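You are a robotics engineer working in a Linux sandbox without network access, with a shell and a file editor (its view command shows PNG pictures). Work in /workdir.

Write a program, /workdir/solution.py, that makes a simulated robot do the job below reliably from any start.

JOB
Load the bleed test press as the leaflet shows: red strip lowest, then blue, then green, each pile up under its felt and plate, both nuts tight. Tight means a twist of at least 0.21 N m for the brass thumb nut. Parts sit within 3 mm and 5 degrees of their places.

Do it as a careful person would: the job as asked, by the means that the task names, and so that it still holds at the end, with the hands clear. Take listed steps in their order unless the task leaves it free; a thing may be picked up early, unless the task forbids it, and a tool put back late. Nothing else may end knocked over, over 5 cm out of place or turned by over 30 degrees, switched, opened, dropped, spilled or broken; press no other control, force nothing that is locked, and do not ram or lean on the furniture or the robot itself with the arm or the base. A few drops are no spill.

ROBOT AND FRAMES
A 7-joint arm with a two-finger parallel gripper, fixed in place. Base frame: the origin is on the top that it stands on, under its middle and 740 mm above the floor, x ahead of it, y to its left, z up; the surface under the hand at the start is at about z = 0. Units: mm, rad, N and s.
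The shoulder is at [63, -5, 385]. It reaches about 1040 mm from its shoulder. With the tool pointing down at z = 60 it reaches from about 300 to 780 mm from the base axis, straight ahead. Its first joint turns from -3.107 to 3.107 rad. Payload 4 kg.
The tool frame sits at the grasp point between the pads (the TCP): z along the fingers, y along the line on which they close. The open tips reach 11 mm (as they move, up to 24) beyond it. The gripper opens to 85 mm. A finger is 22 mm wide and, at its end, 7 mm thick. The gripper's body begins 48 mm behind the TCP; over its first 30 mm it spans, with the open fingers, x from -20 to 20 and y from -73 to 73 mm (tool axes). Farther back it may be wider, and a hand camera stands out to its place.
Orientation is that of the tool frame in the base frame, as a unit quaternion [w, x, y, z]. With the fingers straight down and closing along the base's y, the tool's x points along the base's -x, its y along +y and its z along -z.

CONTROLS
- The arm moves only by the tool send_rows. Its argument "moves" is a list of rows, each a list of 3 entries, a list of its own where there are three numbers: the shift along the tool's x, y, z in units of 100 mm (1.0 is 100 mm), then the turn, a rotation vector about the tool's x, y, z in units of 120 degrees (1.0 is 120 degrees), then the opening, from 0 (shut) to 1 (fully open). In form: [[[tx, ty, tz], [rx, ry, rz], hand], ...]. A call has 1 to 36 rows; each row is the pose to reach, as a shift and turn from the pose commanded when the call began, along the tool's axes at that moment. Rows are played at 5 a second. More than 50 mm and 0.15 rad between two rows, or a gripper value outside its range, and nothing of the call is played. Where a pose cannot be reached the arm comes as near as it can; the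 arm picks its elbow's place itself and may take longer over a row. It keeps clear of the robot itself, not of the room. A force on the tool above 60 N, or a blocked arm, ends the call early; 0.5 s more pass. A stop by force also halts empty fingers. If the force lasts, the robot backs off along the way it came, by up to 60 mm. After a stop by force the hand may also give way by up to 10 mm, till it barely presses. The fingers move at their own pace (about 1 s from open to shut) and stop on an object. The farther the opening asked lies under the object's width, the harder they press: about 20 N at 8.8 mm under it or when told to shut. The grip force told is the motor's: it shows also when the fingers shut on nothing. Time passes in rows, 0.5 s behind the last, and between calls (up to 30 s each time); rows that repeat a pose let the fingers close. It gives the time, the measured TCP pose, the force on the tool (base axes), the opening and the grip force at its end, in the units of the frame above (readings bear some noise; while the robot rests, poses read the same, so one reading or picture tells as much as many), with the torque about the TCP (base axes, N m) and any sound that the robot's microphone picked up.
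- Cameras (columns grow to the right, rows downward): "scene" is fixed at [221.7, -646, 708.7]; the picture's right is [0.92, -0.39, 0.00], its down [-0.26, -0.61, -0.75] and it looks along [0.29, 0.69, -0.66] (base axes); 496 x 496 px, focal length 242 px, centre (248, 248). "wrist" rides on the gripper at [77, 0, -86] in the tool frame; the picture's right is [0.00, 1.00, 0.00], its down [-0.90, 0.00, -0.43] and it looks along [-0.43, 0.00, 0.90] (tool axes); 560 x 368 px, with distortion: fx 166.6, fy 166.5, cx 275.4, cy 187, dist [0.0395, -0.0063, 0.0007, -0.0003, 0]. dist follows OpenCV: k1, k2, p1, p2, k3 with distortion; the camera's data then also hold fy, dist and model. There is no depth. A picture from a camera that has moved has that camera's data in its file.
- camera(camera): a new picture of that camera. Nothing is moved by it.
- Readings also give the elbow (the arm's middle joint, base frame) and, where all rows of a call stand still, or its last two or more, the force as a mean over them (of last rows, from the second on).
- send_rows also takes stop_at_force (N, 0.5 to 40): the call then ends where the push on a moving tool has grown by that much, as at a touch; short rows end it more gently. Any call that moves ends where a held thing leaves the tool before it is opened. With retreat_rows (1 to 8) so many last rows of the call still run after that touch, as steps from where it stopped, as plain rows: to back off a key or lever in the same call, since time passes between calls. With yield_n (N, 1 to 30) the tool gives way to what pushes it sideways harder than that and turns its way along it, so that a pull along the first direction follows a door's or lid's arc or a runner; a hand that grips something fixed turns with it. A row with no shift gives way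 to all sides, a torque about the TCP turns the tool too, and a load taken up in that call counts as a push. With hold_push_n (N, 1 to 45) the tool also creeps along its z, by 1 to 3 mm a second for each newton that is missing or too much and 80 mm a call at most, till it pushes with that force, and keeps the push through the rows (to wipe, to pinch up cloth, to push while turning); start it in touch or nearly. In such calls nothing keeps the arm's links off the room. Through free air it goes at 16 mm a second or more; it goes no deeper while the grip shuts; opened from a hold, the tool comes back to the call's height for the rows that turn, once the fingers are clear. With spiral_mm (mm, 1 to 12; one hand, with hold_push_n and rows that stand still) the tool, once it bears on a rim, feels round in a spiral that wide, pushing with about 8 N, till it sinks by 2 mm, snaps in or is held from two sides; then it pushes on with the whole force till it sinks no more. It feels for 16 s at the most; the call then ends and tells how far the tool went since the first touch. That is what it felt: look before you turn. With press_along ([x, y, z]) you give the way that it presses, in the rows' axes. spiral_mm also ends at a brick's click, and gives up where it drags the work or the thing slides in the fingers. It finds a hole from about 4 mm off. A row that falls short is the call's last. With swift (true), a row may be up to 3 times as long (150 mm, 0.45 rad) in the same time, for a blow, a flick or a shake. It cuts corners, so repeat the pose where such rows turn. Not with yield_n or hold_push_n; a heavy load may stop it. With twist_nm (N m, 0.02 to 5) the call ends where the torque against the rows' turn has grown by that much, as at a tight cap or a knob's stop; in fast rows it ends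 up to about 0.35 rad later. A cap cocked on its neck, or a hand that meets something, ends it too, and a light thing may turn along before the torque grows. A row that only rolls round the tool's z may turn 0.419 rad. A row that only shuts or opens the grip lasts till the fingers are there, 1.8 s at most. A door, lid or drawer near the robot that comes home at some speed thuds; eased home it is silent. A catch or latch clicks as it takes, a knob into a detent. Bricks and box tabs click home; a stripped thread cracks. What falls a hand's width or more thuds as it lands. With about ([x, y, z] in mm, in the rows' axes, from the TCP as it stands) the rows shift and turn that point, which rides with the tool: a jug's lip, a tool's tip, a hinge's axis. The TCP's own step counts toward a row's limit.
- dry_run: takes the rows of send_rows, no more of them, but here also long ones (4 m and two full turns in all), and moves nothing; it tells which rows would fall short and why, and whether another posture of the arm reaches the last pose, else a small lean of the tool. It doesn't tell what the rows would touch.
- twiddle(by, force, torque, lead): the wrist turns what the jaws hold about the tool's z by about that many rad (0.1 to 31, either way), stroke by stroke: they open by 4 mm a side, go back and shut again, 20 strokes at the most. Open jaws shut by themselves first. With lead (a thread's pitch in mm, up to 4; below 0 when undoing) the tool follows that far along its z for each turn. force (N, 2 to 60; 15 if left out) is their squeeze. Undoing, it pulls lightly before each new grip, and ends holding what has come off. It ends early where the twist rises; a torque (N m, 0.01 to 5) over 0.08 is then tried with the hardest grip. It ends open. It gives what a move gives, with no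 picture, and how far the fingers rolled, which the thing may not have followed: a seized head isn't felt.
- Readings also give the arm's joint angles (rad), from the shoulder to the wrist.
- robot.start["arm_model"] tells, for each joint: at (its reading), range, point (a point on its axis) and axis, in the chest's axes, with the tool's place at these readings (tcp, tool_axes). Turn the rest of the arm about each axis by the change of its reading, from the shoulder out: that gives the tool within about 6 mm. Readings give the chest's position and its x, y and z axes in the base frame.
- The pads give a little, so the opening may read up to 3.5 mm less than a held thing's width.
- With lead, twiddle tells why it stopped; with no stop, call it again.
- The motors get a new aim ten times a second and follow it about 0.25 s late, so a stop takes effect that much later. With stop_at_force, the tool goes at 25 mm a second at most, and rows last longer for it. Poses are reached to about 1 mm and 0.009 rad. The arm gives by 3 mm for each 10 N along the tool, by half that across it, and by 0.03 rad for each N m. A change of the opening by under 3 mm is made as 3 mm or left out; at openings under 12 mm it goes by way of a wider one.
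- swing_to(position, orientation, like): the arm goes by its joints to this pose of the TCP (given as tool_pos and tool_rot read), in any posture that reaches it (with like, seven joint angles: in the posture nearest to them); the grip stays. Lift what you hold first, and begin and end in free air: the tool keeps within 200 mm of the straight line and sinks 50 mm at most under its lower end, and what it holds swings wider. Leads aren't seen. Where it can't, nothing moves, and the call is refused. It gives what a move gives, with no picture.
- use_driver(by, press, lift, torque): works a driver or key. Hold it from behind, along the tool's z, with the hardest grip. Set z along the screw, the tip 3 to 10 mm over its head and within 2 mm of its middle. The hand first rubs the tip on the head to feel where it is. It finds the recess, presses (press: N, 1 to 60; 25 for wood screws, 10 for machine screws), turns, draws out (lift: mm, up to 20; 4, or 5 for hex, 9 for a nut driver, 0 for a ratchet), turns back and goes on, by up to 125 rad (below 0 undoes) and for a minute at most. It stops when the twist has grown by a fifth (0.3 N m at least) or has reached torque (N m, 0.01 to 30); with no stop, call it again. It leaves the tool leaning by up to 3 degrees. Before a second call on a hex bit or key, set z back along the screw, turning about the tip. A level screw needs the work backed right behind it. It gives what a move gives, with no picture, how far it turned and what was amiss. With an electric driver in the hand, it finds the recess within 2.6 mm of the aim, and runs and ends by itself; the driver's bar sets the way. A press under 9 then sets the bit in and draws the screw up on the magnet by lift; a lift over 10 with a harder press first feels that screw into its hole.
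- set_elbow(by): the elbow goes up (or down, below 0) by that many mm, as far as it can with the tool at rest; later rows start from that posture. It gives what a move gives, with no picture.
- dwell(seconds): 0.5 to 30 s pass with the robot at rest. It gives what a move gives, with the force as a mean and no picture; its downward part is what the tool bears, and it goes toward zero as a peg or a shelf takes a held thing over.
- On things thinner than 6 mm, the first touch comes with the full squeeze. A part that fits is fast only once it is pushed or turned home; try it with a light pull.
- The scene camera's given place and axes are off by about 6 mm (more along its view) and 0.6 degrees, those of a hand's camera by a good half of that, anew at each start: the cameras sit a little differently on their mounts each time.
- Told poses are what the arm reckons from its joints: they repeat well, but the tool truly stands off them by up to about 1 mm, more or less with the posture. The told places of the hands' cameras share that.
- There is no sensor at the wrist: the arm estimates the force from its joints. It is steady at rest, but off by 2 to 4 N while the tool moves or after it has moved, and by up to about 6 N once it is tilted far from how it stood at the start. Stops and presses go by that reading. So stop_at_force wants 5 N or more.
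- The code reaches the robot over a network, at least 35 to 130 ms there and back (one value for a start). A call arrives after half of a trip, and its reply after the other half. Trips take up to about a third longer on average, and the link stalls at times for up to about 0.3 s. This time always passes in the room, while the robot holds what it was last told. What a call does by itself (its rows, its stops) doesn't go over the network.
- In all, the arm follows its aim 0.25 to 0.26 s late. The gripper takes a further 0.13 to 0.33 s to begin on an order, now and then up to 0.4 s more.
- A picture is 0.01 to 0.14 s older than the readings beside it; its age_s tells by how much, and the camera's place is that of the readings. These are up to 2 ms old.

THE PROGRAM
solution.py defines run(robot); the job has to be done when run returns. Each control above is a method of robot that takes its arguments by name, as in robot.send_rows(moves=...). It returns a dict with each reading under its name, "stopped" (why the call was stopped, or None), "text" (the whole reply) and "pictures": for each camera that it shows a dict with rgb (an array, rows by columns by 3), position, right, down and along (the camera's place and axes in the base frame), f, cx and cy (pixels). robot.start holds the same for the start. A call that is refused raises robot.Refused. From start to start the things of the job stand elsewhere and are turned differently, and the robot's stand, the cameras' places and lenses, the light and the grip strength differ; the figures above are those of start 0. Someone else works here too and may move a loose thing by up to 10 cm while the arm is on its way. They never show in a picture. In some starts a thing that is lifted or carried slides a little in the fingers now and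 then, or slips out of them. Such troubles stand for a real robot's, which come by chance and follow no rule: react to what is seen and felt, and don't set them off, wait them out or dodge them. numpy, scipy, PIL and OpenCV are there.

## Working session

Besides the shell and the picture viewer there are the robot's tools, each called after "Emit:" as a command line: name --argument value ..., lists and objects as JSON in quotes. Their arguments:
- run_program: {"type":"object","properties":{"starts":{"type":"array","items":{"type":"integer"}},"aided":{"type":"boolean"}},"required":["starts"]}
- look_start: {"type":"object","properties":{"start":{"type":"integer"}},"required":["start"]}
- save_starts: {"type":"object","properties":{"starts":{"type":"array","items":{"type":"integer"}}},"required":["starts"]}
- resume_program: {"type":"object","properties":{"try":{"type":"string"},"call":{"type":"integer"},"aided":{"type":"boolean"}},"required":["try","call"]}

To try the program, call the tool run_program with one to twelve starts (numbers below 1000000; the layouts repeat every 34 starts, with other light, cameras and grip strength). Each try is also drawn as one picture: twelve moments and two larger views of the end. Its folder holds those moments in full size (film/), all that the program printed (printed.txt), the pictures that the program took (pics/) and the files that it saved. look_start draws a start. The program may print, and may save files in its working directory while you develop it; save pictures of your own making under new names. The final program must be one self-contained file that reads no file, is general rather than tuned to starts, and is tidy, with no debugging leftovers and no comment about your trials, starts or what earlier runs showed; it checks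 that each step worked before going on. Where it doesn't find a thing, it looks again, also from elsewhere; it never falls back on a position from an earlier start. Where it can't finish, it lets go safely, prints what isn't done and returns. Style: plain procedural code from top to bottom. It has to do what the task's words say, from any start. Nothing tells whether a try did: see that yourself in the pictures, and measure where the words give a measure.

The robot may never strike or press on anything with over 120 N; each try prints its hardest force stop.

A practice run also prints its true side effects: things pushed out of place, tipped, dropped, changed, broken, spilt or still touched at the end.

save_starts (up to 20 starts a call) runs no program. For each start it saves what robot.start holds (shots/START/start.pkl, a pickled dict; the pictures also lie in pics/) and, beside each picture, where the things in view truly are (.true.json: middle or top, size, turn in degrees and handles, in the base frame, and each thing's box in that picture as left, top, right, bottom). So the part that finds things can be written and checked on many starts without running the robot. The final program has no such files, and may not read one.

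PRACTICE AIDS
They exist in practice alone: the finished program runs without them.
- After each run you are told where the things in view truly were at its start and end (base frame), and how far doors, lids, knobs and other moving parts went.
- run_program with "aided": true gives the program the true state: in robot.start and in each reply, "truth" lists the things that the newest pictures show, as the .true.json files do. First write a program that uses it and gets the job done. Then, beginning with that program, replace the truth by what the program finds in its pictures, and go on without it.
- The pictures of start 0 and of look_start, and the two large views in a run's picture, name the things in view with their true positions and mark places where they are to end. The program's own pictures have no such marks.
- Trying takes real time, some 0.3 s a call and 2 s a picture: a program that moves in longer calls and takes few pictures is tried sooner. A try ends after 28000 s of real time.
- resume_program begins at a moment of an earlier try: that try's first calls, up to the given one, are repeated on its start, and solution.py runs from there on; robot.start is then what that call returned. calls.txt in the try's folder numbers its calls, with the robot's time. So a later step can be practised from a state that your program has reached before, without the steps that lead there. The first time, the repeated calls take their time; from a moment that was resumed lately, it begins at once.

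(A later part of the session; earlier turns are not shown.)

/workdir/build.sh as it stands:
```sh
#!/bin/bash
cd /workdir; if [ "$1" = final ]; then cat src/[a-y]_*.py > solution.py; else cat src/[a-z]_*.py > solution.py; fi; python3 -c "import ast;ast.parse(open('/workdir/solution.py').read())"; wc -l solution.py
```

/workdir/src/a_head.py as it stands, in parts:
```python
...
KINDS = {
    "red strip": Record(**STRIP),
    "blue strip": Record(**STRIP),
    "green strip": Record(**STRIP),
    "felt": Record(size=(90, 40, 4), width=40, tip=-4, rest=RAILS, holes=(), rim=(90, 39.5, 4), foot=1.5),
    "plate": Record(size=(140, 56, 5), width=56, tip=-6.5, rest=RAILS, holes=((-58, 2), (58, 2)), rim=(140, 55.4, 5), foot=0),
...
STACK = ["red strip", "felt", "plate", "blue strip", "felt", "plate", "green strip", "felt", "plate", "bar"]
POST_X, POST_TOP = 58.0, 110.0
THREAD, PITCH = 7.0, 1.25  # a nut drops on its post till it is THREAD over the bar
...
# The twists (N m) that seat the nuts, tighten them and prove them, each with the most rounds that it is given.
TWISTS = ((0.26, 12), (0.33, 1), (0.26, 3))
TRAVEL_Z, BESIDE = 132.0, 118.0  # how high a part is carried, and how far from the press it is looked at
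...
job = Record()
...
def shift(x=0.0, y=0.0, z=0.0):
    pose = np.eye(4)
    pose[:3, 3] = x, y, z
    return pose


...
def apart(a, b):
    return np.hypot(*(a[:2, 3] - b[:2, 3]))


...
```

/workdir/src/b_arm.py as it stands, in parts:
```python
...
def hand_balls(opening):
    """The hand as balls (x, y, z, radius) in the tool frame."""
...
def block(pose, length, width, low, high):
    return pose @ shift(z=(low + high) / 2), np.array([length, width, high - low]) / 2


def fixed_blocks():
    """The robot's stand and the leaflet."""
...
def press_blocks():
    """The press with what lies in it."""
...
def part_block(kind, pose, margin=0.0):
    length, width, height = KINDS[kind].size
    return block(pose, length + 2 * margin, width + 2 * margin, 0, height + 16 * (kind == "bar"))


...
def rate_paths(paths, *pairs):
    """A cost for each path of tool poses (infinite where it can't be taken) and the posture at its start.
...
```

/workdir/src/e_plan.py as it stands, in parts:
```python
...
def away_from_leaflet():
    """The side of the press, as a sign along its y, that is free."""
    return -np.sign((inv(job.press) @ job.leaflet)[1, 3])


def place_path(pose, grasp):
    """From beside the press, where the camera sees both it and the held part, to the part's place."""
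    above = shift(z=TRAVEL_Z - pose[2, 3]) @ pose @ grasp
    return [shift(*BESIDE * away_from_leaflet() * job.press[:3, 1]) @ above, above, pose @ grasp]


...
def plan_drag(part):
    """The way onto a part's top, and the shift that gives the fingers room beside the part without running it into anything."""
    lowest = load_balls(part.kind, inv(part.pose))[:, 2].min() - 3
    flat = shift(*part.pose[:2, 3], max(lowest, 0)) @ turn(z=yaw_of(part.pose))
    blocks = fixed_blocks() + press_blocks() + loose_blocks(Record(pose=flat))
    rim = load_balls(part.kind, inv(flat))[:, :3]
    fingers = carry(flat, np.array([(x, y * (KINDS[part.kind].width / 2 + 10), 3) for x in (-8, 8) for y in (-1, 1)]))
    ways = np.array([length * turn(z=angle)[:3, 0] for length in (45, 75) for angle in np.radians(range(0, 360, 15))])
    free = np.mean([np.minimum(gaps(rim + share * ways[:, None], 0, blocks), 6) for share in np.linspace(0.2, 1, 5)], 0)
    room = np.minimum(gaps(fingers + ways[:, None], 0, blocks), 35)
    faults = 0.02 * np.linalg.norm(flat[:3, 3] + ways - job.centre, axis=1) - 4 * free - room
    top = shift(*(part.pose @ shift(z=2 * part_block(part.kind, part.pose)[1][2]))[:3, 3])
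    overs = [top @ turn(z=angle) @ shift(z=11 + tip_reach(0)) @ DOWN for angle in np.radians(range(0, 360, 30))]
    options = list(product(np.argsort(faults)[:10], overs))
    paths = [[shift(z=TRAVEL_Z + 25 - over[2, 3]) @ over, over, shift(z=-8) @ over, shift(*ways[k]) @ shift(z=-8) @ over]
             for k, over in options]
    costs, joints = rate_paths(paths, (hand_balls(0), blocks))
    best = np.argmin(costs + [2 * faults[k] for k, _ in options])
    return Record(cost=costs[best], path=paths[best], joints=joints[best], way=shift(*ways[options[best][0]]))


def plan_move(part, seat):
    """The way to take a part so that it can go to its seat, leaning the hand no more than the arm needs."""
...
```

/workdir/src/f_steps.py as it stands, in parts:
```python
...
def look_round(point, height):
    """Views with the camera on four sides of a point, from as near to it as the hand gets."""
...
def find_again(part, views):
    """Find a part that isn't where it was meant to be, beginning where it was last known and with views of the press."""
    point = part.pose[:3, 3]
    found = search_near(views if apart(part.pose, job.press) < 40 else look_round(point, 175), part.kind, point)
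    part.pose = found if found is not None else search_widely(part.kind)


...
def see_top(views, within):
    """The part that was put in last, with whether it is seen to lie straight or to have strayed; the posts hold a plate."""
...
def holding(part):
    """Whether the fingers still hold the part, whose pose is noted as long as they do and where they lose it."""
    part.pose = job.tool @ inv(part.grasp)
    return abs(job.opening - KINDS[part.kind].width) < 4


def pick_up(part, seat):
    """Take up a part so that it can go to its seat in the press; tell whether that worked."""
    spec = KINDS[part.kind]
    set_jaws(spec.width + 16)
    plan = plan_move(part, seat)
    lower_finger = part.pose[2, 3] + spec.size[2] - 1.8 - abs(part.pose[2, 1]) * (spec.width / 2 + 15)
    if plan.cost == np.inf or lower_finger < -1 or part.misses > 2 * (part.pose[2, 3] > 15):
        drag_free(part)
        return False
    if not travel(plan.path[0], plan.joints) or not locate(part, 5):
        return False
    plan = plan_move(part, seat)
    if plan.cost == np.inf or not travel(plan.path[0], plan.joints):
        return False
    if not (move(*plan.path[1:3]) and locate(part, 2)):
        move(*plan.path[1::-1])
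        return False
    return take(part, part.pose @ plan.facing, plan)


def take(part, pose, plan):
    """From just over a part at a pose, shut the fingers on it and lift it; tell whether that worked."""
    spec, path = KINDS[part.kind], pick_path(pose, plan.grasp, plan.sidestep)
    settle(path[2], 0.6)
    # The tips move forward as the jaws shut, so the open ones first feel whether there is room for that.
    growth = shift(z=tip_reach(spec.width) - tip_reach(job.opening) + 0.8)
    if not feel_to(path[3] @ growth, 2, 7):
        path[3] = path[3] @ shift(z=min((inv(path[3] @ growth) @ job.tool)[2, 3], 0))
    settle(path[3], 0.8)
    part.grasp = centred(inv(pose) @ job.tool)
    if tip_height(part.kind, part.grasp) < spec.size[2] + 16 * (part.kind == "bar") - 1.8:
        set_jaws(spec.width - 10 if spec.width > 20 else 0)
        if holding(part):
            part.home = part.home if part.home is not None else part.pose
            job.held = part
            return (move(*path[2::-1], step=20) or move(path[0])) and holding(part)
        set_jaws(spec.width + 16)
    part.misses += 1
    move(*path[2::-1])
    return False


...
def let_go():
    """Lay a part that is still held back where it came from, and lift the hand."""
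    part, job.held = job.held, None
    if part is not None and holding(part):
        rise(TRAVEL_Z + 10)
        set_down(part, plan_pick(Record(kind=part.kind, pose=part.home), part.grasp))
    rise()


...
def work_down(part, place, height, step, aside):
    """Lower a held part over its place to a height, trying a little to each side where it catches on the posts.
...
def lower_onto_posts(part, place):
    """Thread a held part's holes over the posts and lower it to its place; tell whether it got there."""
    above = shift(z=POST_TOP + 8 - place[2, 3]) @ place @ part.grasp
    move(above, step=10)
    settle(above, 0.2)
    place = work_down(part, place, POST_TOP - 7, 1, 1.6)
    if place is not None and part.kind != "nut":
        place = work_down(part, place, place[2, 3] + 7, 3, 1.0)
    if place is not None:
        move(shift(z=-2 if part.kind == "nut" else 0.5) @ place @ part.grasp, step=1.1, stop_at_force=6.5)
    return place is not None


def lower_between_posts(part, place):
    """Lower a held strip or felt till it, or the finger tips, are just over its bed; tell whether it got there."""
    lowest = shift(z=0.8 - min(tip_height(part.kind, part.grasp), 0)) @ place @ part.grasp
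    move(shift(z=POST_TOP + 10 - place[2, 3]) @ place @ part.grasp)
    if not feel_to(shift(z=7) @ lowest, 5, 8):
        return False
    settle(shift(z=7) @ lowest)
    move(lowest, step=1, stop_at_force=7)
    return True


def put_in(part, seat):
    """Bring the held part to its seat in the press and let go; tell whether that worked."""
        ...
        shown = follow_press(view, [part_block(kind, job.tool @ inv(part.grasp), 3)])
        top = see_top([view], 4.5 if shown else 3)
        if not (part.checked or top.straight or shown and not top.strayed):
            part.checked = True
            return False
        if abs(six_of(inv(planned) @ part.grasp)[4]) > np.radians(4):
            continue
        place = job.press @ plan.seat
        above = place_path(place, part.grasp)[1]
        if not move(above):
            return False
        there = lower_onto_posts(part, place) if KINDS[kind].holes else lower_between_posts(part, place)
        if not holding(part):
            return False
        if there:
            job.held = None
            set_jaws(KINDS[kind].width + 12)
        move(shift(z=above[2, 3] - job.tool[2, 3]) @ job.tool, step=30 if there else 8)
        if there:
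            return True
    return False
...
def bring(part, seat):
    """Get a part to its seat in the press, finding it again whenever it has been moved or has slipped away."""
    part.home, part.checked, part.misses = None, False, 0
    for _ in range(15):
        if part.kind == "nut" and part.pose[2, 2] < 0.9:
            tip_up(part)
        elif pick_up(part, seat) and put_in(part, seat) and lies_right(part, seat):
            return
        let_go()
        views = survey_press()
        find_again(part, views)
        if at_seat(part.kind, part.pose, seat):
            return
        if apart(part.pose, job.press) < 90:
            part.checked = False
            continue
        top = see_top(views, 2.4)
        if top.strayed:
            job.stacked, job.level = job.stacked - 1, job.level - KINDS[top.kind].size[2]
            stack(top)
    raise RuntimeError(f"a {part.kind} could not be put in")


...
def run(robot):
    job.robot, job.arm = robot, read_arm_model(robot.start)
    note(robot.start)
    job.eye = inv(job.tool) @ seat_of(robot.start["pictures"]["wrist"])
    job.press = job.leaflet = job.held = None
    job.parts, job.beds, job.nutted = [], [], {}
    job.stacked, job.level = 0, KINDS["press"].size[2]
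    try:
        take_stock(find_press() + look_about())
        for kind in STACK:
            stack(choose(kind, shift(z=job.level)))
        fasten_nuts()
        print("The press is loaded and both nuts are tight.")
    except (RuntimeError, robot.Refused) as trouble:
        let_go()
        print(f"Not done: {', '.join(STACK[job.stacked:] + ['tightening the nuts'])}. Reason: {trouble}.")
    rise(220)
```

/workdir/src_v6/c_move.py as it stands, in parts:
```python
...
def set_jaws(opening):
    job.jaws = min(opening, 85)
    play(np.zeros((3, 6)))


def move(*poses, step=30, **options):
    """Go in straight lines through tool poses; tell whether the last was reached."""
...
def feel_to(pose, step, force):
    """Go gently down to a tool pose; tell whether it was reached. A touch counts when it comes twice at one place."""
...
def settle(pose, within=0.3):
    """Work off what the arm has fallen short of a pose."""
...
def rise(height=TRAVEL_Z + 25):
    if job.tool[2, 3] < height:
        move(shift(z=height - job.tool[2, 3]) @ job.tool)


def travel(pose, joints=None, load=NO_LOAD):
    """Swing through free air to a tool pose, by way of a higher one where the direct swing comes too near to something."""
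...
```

View /workdir/pics/a.png

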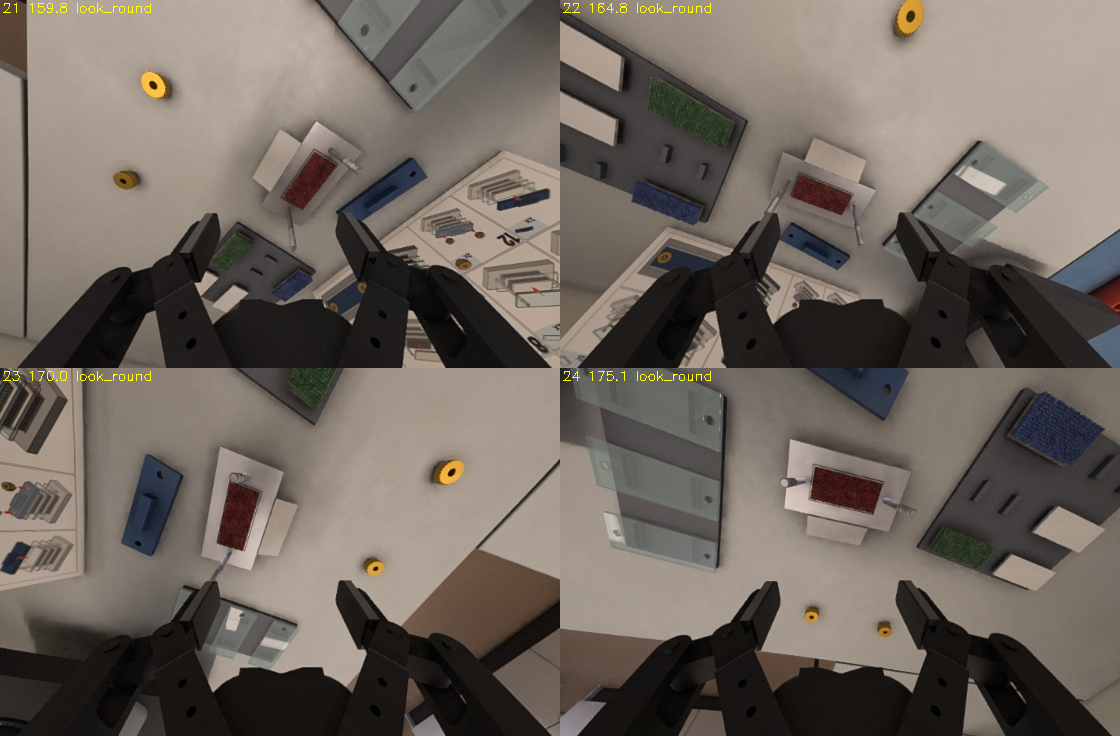

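```bash
cd /workdir && sed -n '/DROP felt cross u 0.30/,$p' runs/029_start34/log.txt | grep -v "fit search\|fit survey\|SURVEY" | head -26 | cut -c1-170; echo; sed -n '/DROP red/,$p' runs/029_start66/log.txt | grep -v "fit search\|fit survey\|SURVEY" | head -12 | cut -c1-170; echo;  sed -n '/DROP plate cross u 0.87/,$p' runs/029_start38/log.txt | grep -v "fit search\|fit survey\|SURVEY" | head -60 | cut -c1-170; cat mkres.py
```

```text
 502.8 DROP felt cross u 0.30 (430.8 116.8 131.5 y0.5 t0.1)
 543.9 FOUND felt (431.1 117.3 0.0 y1.2 t0.0) err[1.1 -0.7 z-0.0 y0.2] tilt 0
 550.4 PLAN felt cost 58 lean 20 along 24 side 0 (431.1 117.3 0.0 y1.2 t0.0)
 568.1   fit locate felt v 66 (432.0 117.6 0.0 y1.0 t0.0) s1.00 m1.00 err[2.0 -0.4 z-0.0 y-0.0] tilt 0
 568.1 PLAN felt NONE (432.0 117.6 0.0 y1.0 t0.0)
 568.1 PICK felt False op 56.1 grip 0.1 
 608.6 FOUND felt (431.2 117.0 0.0 y1.1 t0.0) err[1.2 -1.0 z0.0 y0.1] tilt 0
 615.0 PLAN felt cost 58 lean 20 along 24 side 0 (431.2 117.0 0.0 y1.1 t0.0)
 620.6   fit locate felt v 75 (431.7 117.5 0.0 y1.1 t0.0) s1.00 m1.00 err[1.7 -0.6 z0.0 y0.1] tilt 0
 620.6 PLAN felt NONE (431.7 117.5 0.0 y1.1 t0.0)
 620.6 PICK felt False op 56.1 grip 0.0 
 660.9 FOUND felt (431.1 116.9 0.0 y1.2 t0.0) err[1.1 -1.1 z0.0 y0.2] tilt 0
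 667.9 PLAN felt cost 25 lean -0 along -24 side 0 (431.1 116.9 0.0 y1.2 t0.0)
 677.9   fit locate felt v 84 (431.0 117.3 0.0 y1.2 t0.0) s1.00 m1.00 err[1.0 -0.7 z-0.0 y0.2] tilt 0
 677.9 PLAN felt NONE (431.0 117.3 0.0 y1.2 t0.0)
 677.9 PICK felt False op 56.1 grip 0.0 
 721.9 FOUND felt (431.1 117.0 0.0 y1.2 t0.0) err[1.1 -1.0 z0.0 y0.2] tilt 0
 728.9 PLAN felt NONE (431.1 117.0 0.0 y1.2 t0.0)
 728.9 DRAGPLAN felt cost 0 [ 31.8 -31.8] (431.1 117.0 39.1 y30.0 t180.0)
 749.8   STOP stopped in row 10: the force on the tool changed by as much  (431.3 117.3 27.7 y30.0 t0.1) F [-0.3, -1.9, 1.1] T 0.01 op 0.0  ['drag_free', 'g']
 753.9 DRAGGED (461.8 87.3 27.7 y30.1 t0.4) [-3.2, 2.0, 7.5]
 753.9 PICK felt False op 0.0 grip 11.3 
 796.7 FOUND felt (458.6 90.3 0.0 y1.3 t0.0) err[0.6 -0.7 z0.0 y0.3] tilt 0
 796.7   fit see_top blue strip v 96 (432.0 199.7 38.0 y0.6 t0.0) s1.00 m1.00 err[0.9 -0.3 z0.5 y-0.4] tilt 0
 803.5 PLAN felt cost 0 lean -0 along 0 side 0 (458.6 90.3 0.0 y1.3 t0.0)
 811.2   fit locate felt v 101 (458.8 90.4 0.0 y1.4 t0.0) s1.00 m1.00 err[0.8 -0.6 z0.0 y0.4] tilt 0

 102.0 DROP red strip cross u 0.10 (430.3 144.0 132.0 y-0.0 t0.2)
 144.1 FOUND red strip (429.6 143.8 0.0 y-0.1 t0.0) err[-0.4 -0.2 z-0.5 y-0.1] tilt 0
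 148.7 PLAN red strip cost 8 lean -0 along 0 side 0 (429.6 143.8 0.0 y-0.1 t0.0)
 155.1   fit locate red strip v 21 (429.5 144.0 0.0 y-0.0 t0.0) s1.00 m1.00 err[-0.5 0.0 z-0.5 y-0.0] tilt 0
 155.1 PLAN red strip cost 8 lean -0 along 0 side 0 (429.5 144.0 0.0 y-0.0 t0.0)
 158.2   fit locate red strip v 22 (431.3 140.6 0.0 y-4.4 t0.0) s0.38 m0.00 err[-56.8 26.3 z-0.5 y-4.4] tilt 0
 160.1 PICK red strip False op 56.4 grip 0.1 
 202.8 FOUND red strip (487.1 110.0 0.0 y-0.2 t0.0) err[0.1 -0.0 z-0.5 y-0.2] tilt 0
 207.4 PLAN red strip cost 8 lean -0 along 0 side 0 (487.1 110.0 0.0 y-0.2 t0.0)
 214.4   fit locate red strip v 31 (486.9 110.0 0.0 y-0.2 t0.0) s1.00 m1.00 err[-0.1 0.0 z-0.5 y-0.2] tilt 0
 214.4 PLAN red strip cost 8 lean -0 along 0 side 0 (486.9 110.0 0.0 y-0.2 t0.0)
 217.7   fit locate red strip v 32 (487.5 110.4 0.0 y-0.1 t0.0) s1.00 m1.00 err[0.5 0.4 z-0.5 y-0.1] tilt 0

 175.0 DROP plate cross u 0.87 (217.2 429.3 132.1 y89.8 t0.1)
 200.3 FOUND plate (264.9 438.9 9.3 y89.7 t22.0) err[-0.1 -1.9 z-0.4 y-0.3] tilt 159
 208.1 PLAN plate cost 14 lean -0 along 0 side 0 (264.9 438.9 9.3 y89.7 t22.0)
 208.1 DRAGPLAN plate cost 0 [ 65.  -37.5] (266.8 438.9 49.0 y90.0 t180.0)
 227.5   STOP stopped in row 10: the force on the tool changed by as much  (267.1 439.7 39.3 y89.9 t0.0) F [0.5, -2.7, 1.5] T -0.09 op 0.0  ['drag_free', 'g']
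 234.1 DRAGGED (331.1 404.1 28.8 y90.2 t0.5) [-4.5, 0.6, 6.5]
 234.1 PICK plate False op 0.0 grip 13.3 
 277.1 FOUND plate (325.2 409.5 0.0 y88.9 t0.0) err[-0.4 -1.2 z-0.5 y-0.1] tilt 180
 277.1   fit see_top felt v 28 (201.1 430.7 29.0 y90.0 t0.0) s0.98 m0.98 err[-0.3 -1.1 z-0.0 y0.0] tilt 0
 283.0 PLAN plate cost 1 lean -0 along 0 side 0 (325.2 409.5 0.0 y88.9 t0.0)
 288.7   fit locate plate v 33 (324.6 409.6 0.0 y88.7 t0.0) s0.79 m0.79 err[-0.4 -0.6 z-0.5 y-0.3] tilt 180
 288.7 PLAN plate cost 1 lean -0 along 0 side 0 (324.6 409.6 0.0 y88.7 t0.0)
 291.4   fit locate plate v 34 (325.0 410.5 0.0 y88.8 t0.0) s0.82 m0.82 err[0.5 -1.0 z-0.5 y-0.2] tilt 180
 303.7 PICK plate True op 56.0 grip 20.8 tip -1.5
 304.7   fit measure_hold plate v 35 (319.1 429.4 131.5 y89.8 t0.2) s0.79 m0.79 err[0.4 -0.1 z1.0 y-0.2] tilt 180
 304.7   fit measure_hold plate v 35 (319.1 429.4 131.5 y89.8 t0.3) s0.79 m0.79 err[0.4 -0.1 z1.0 y-0.2] tilt 180
 304.7   fit measure_hold plate v 35 (319.1 429.4 131.4 y89.8 t0.2) s0.79 m0.79 err[0.4 -0.1 z0.9 y-0.2] tilt 180
 304.7   hold (319.0 429.4 131.5 y89.7 t0.2) err[0.4 0.0 z1.0 y-0.3] tilt 180 tip -0.6 op 56.0
 304.7   fit follow_press press v 35 (201.4 430.4 0.0 y89.7 t0.0) s1.00 m1.00 err[0.4 -1.4 z0.0 y-0.3] tilt 0
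 304.7   fit see_top felt v 35 (200.5 431.3 29.0 y89.9 t0.0) s1.00 m1.00 err[0.3 -0.5 z-0.0 y-0.1] tilt 0
 309.4   STOP stopped in row 1: the held thing left the tool; the commande (200.8 430.4 137.8 y90.1 t0.2) F [-2.3, -1.3, 0.5] T -0.09 op 46.4  ['settle', 'lower_onto_post
 310.0   STOP stopped in row 1: the held thing left the tool; the commande (200.8 430.2 137.6 y90.1 t0.2) F [-2.3, -1.2, 0.5] T -0.09 op 46.4  ['settle', 'lower_onto_post
 321.4 PUT plate False
 347.2 FOUND plate (139.6 410.7 17.0 y109.1 t0.0) err[-0.5 -0.4 z-0.5 y0.1] tilt 3
 352.8 PLAN plate cost 24 lean 4 along 15 side 0 (139.6 410.7 17.0 y109.1 t0.0)
 362.6   fit locate plate v 40 (139.9 411.6 17.0 y109.3 t0.0) s0.82 m0.82 err[0.2 -1.1 z-0.5 y0.3] tilt 3
 362.6 PLAN plate cost 25 lean 4 along 15 side 0 (139.9 411.6 17.0 y109.3 t0.0)
 366.4   fit locate plate v 41 (139.3 411.7 17.0 y109.0 t0.0) s0.75 m0.75 err[0.6 -0.5 z-0.5 y-0.0] tilt 3
 373.0   STOP stopped in row 13: the force on the tool changed by as much  (134.0 426.9 33.6 y109.2 t3.7) F [-3.2, -2.9, 1.5] T -0.16 op 72.4  ['feel_to', 'take']
 376.0   STOP stopped in row 5: the force on the tool changed by as much a (135.7 428.2 32.9 y108.7 t4.2) F [-4.3, -2.8, 4.2] T 0.01 op 72.8  ['feel_to', 'take']
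 384.6 PICK plate False op 72.4 grip 0.1 
 425.7 FOUND plate (136.1 411.4 15.6 y110.9 t12.6) err[-0.5 -0.4 z0.0 y-0.1] tilt 13
 433.0 PLAN plate cost 12 lean -0 along 0 side 0 (136.1 411.4 15.6 y110.9 t12.6)
 439.8   fit locate plate v 50 (136.0 411.6 15.5 y110.5 t12.6) s0.86 m0.86 err[-0.3 -0.4 z-0.0 y-0.5] tilt 13
 439.8 PLAN plate cost 12 lean -0 along 0 side 0 (136.0 411.6 15.5 y110.5 t12.6)
 442.5   fit locate plate v 51 (135.7 412.0 15.4 y110.7 t12.6) s0.64 m0.64 err[0.2 -0.3 z-0.1 y-0.3] tilt 13
 446.3   STOP stopped in row 14: the force on the tool changed by as much  (133.4 413.4 28.9 y110.7 t12.6) F [-3.1, -2.3, 1.2] T -0.04 op 72.4  ['feel_to', 'take']
 454.9 PICK plate True op 56.4 grip 21.2 tip -6.0
 457.9   fit measure_hold plate v 52 (318.4 429.8 129.7 y90.5 t0.5) s0.75 m0.14 err[-0.2 -0.4 z2.2 y-0.5] tilt 2
 457.9   fit measure_hold plate v 52 (318.3 429.9 128.1 y90.2 t2.3) s0.61 m0.61 err[-0.1 -0.3 z0.6 y-0.8] tilt 2
 457.9   fit measure_hold plate v 52 (318.4 430.1 128.2 y90.3 t2.2) s0.68 m0.68 err[-0.0 -0.4 z0.7 y-0.7] tilt 2
 457.9   hold (318.7 429.8 129.7 y90.0 t0.0) err[-0.2 -0.7 z2.2 y-1.0] tilt 2 tip -4.5 op 56.4
 457.9   fit follow_press press v 52 (201.5 430.0 0.0 y89.6 t0.0) s1.00 m1.00 err[-0.0 -1.5 z0.0 y-0.4] tilt 0
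 457.9   fit see_top felt v 52 (204.8 431.7 29.0 y89.9 t0.0) s1.00 m1.00 err[-0.3 -0.8 z-0.0 y-0.1] tilt 0
 457.9 TOP ASKEW (204.8 431.7 29.0 y89.9 t0.0)
 457.9 PUT plate False
 468.2   STOP stopped in row 11: the force on the tool changed by as much  (328.9 168.4 36.6 y67.4 t0.3) F [-1.6, -5.1, 1.7] T -0.07 op 56.4  ['feel_to', 'set_down']
 474.0 SETDOWN plate cost 0 (329.4 168.8 19.7 y67.3 t0.4) planned (328.8 168.4 17.1 y67.3 t0.3)
 515.9 FOUND plate (329.1 167.8 17.0 y68.0 t0.0) err[-1.0 -0.5 z-0.5 y0.0] tilt 0
 515.9   fit see_top felt v 56 (205.1 431.3 29.0 y90.0 t0.0) s0.91 m0.91 err[-0.7 -1.1 z-0.0 y-0.0] tilt 0
 515.9 TOP ASKEW (205.1 431.3 29.0 y90.0 t0.0)
 521.8 PLAN felt cost 0 lean -0 along 0 side 0 (205.1 431.3 29.0 y90.0 t0.0)
 528.2   fit locate felt v 61 (205.4 431.7 29.0 y90.8 t0.0) s0.83 m0.83 err[-0.3 -1.4 z-0.0 y0.8] tilt 0
 528.2 PLAN felt cost 0 lean -0 along 0 side 0 (205.4 431.7 29.0 y90.8 t0.0)
 530.8   fit locate felt v 62 (205.2 431.3 29.0 y90.2 t0.0) s1.00 m1.00 err[-0.7 -1.2 z-0.0 y0.2] tilt 0
 539.6 PICK felt True op 40.0 grip 19.7 tip 1.0
 544.0   SOUND thud
 546.6 DROP felt cross u 0.89 (213.7 429.7 132.4 y90.2 t0.1)
 571.2 FOUND felt (213.3 429.8 29.0 y89.2 t0.0) err[-0.2 -0.3 z0.0 y0.2] tilt 0
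 578.3 PLAN felt cost 0 lean -0 along 0 side 0 (213.3 429.8 29.0 y89.2 t0.0)
# mkres.py RUN START VIEW codefile : builds solution.py that resumes with the job state of that view; prints the call number
import sys,pickle,base64,glob,zlib
run,start,n=map(int,sys.argv[1:4]); d=f'/workdir/runs/{run:03d}_start{start}'
r=pickle.load(open(d+f'/v{n:03d}.pkl','rb'))
calls=[l.split() for l in open(d+'/calls.txt')]
cams=[int(c[0]) for c in calls if c[3]=='camera']
k=cams[n]-1
while calls[k-1][3]=='camera': k-=1
src=''.join(open(f).read() for f in sorted(glob.glob('/workdir/src/[a-z]_*.py')))
src+='\nimport base64\nSTATE=pickle.loads(base64.b64decode(%r))\n'%base64.b64encode(pickle.dumps(r['job'])).decode()
src+='''
def run(robot):
    vars(job).update(STATE); job.robot = robot; note(robot.start); DBG.rng = np.random.default_rng(0)
    try: experiment()
    except Exception: print(traceback.format_exc()[-900:])
    print('t=%d' % DBG.t, *DBG.events)
'''+open(sys.argv[4]).read()
open('/workdir/solution.py','w').write(src)
print('try',f'{run:03d}_start{start}','call',k,r['by'],r['t'])
```

```bash
cd /workdir && python3 - <<'E'
def sub(f,a,b):
    s=open(f).read(); assert s.count(a)==1,(f,a,s.count(a)); open(f,'w').write(s.replace(a,b))
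F='src/f_steps.py'
sub('src/e_plan.py','''    top = shift(*(part.pose @ shift(z=2 * part_block(part.kind, part.pose)[1][2]))[:3, 3])
''','''    # Finger tips slide down a slope, so a part that leans is pressed on its highest edge.
    middle, half = part_block(part.kind, part.pose)
    top = shift(*(middle @ shift(*(half[:2] - 2) * np.clip(part.pose[2, :2] / 0.2, -1, 1), half[2]))[:3, 3])
''')
sub('src/e_plan.py','''    costs, joints = rate_paths(paths, (hand_balls(0), blocks))
    best = np.argmin(costs + [2''','''    stack = [block(job.press, 142, 56, 0, job.level)] * (job.stacked > 2 and bool(top[2, 3] < job.level))
    costs, joints = rate_paths(paths, (hand_balls(0), fixed_blocks() + press_blocks() + stack))
    best = np.argmin(costs + [2''')
sub(F,'''    plan = plan_move(part, seat)
    if plan.cost == np.inf or not travel(plan.path[0], plan.joints):
        return False
''','''    plan = plan_move(part, seat)
    if plan.cost == np.inf or not travel(plan.path[0], plan.joints):
        part.misses += 1
        return False
''')
sub(F,'''            part.home = part.home if part.home is not None else part.pose
''','''            job.homes.setdefault(job.stacked, part.pose)
''')
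sub(F,'pose=part.home)','pose=job.homes[job.stacked])')
sub(F,'job.parts, job.beds, job.nutted = [], [], {}','job.parts, job.beds, job.homes, job.nutted = [], [], {}, {}')
sub(F,'''    above = shift(z=POST_TOP + 8 - place[2, 3]) @ place @ part.grasp
    move(above, step=10)
    settle(above, 0.2)
    place = work_down(part, place, POST_TOP - 7, 1, 1.6)
    if place is not None and part.kind != "nut":
        place = work_down(part, place, place[2, 3] + 7, 3, 1.0)
''','''    place = work_down(part, place, POST_TOP - 7, 1, 1.6)
    if place is not None and part.kind != "nut":
        place = work_down(part, place, np.clip(SHANK_TOP - 2, place[2, 3] + 1, place[2, 3] + 7) if part.kind == "plate" else place[2, 3] + 7, 3, 1.0)
''')
sub('src/a_head.py','POST_X, POST_TOP = 58.0, 110.0','POST_X, POST_TOP, SHANK_TOP = 58.0, 110.0, 76.0  # the posts are a little thicker below their threads')
sub('src/a_head.py','(0.33, 1), (0.26, 3))','(0.33, 1), (0.26, 10))')
sub(F,'''    move(shift(z=POST_TOP + 10 - place[2, 3]) @ place @ part.grasp)
    if not feel_to(shift(z=7) @ lowest''','''    if not feel_to(shift(z=7) @ lowest''')
sub(F,'''        above = place_path(place, part.grasp)[1]
        if not move(above):
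            return False
        there = lower_onto_posts(part, place) if KINDS[kind].holes else lower_between_posts(part, place)
''','''        above, over = (shift(z=z - place[2, 3]) @ place @ part.grasp for z in (TRAVEL_Z, POST_TOP + 8))
        if not (move(above) and move(over, step=10)):
            return False
        settle(over, 0.2)
        there = holding(part) and (lower_onto_posts(part, place) if KINDS[kind].holes else lower_between_posts(part, place))
''')
sub(F,'''    part.home, part.checked, part.misses = None, False, 0
''','''    part.checked, part.misses = False, 0
''')
sub(F,'''        elif pick_up(part, seat) and put_in(part, seat)''','''        elif (clear := not hides_top(part)) | True and pick_up(part, seat) and clear and put_in(part, seat)''')
E
sed -n '/^def bring/,/^def stack/p' src/f_steps.py
```

```text
def bring(part, seat):
    """Get a part to its seat in the press, finding it again whenever it has been moved or has slipped away."""
    part.checked, part.misses = False, 0
    for _ in range(15):
        if part.kind == "nut" and part.pose[2, 2] < 0.9:
            tip_up(part)
        elif (clear := not hides_top(part)) | True and pick_up(part, seat) and clear and put_in(part, seat) and lies_right(part, seat):
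            return
        let_go()
        views = survey_press()
        find_again(part, views)
        if at_seat(part.kind, part.pose, seat):
            return
        if apart(part.pose, job.press) < 90:
            part.checked = False
            continue
        top = see_top(views, 2.4)
        if top.strayed:
            job.stacked, job.level = job.stacked - 1, job.level - KINDS[top.kind].size[2]
            stack(top)
    raise RuntimeError(f"a {part.kind} could not be put in")


def stack(part):
```

```bash
cd /workdir && python3 - <<'E'
def sub(f,a,b):
    s=open(f).read(); assert s.count(a)==1,(f,a,s.count(a)); open(f,'w').write(s.replace(a,b))
F='src/f_steps.py'
sub(F,'''        place = work_down(part, place, np.clip(SHANK_TOP - 2, place[2, 3] + 1, place[2, 3] + 7) if part.kind == "plate" else place[2, 3] + 7, 3, 1.0)
''','''        place = work_down(part, place, SHANK_TOP - 2 if 0 < SHANK_TOP - place[2, 3] < 9 else place[2, 3] + 7, 3, 1.0)
''')
sub(F,'''        elif (clear := not hides_top(part)) | True and pick_up(part, seat) and clear and put_in(part, seat)''','''        elif hides_top(part):
            pick_up(part, seat)
        elif pick_up(part, seat) and put_in(part, seat)''')
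sub(F,'''        if apart(part.pose, job.press) < 90:
            part.checked = False
            continue
        top = see_top(views, 2.4)
        if top.strayed:
''','''        top = see_top(views, 2.4)
        if top.strayed and not hides_top(part):
''')
sub(F,'''def bring(part, seat):
''','''def hides_top(part):
    """Whether a stray part lies on a strip or felt in the press; it has to be laid aside before that can be checked."""
    return apart(part.pose, job.press) < 90 and part.pose[2, 3] > 15 and not KINDS[STACK[job.stacked - 1]].holes


def bring(part, seat):
''')
E
cat > x4.py <<'E'
def experiment():
    job.homes = {}
    part = Record(kind='felt', pose=job.press @ shift(0, 60 * away_from_leaflet()), misses=0)
    for k in range(3):
        find_again(part, look_round(part.pose[:3, 3], 175))
        if k == 2: break
        if pick_up(part, shift(z=job.level)): break
        rise(175); set_jaws(85)
E
python3 mkres.py 29 40 21 x4.py
```

```text
try 029_start40 call 77 ['look_round', 'find_again', 'g', 'bring', 'stack', 'run'] 159.8
```

Emit:
resume_program --try "029_start40" --call 77 --aided true

```text
start 40: the program ran to its end; ended at 293 s after 54 calls; force stops 0; side effects: press felt2 is still touched; picture: runs/030_start40/film.png
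truly, at the start (base frame, mm): red carpet strip middle [638.0, -66.0, 23.0], turned -9.0 degrees; white felt pad middle [748.0, -162.0, 19.0], turned -9.0 degrees; clear press plate middle [185.0, -236.0, 20.0], turned -6.0 degrees; blue carpet strip middle [650.0, 11.0, 23.0], turned -9.0 degrees; white felt pad middle [760.0, -85.0, 19.0], turned -9.0 degrees; clear press plate middle [194.0, -146.0, 20.0], turned -6.0 degrees; green carpet strip middle [626.0, -143.0, 23.0], turned -9.0 degrees; white felt pad middle [773.0, -8.0, 19.0], turned -9.0 degrees; clear press plate middle [204.0, -57.0, 20.0], turned -6.0 degrees; blue pressure bar middle [394.0, 25.0, 13.0], turned -14.0 degrees; brass thumb nut middle [578.0, -349.0, 8.0], turned 74.0 degrees; brass thumb nut middle [422.0, -340.0, 8.0], turned -156.0 degrees; bleed test press middle [430.0, -100.0, 55.0], turned 0.0 degrees; specimen board middle [699.0, -75.0, 9.0], turned -9.0 degrees; leaflet middle [464.0, 198.0, 133.0], turned -6.0 degrees; plate board middle [194.0, -146.0, 9.0], turned -6.0 degrees
truly, at the end (base frame, mm): red carpet strip middle [430.0, -100.0, 24.0], turned 0.0 degrees; white felt pad middle [748.0, -162.0, 19.0], turned -9.0 degrees; clear press plate middle [185.0, -236.0, 20.0], turned -6.0 degrees; blue carpet strip middle [650.0, 11.0, 23.0], turned -9.0 degrees; white felt pad middle [760.0, -85.0, 19.0], turned -9.0 degrees; clear press plate middle [194.0, -146.0, 20.0], turned -6.0 degrees; green carpet strip middle [626.0, -143.0, 23.0], turned -9.0 degrees; white felt pad middle [400.0, -191.0, 131.0], turned 0.0 degrees; clear press plate middle [204.0, -57.0, 20.0], turned -6.0 degrees; blue pressure bar middle [394.0, 25.0, 13.0], turned -14.0 degrees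; brass thumb nut middle [578.0, -349.0, 8.0], turned 74.0 degrees; brass thumb nut middle [422.0, -340.0, 8.0], turned -156.0 degrees; bleed test press middle [430.0, -100.0, 55.0], turned 0.0 degrees; plate board middle [194.0, -146.0, 9.0], turned -6.0 degrees; specimen board middle [699.0, -75.0, 9.0], turned -9.0 degrees; leaflet middle [464.0, 198.0, 133.0], turned -6.0 degrees
t=293 felt@192 felt@265
```

```bash
cd /workdir && sed -e "s/0.55, (/0.42, ('nut', /" -e '/^def fasten_nuts/d' x3.py > x5.py && ./build.sh && cat x5.py >> solution.py
```

```text
1441 solution.py
```

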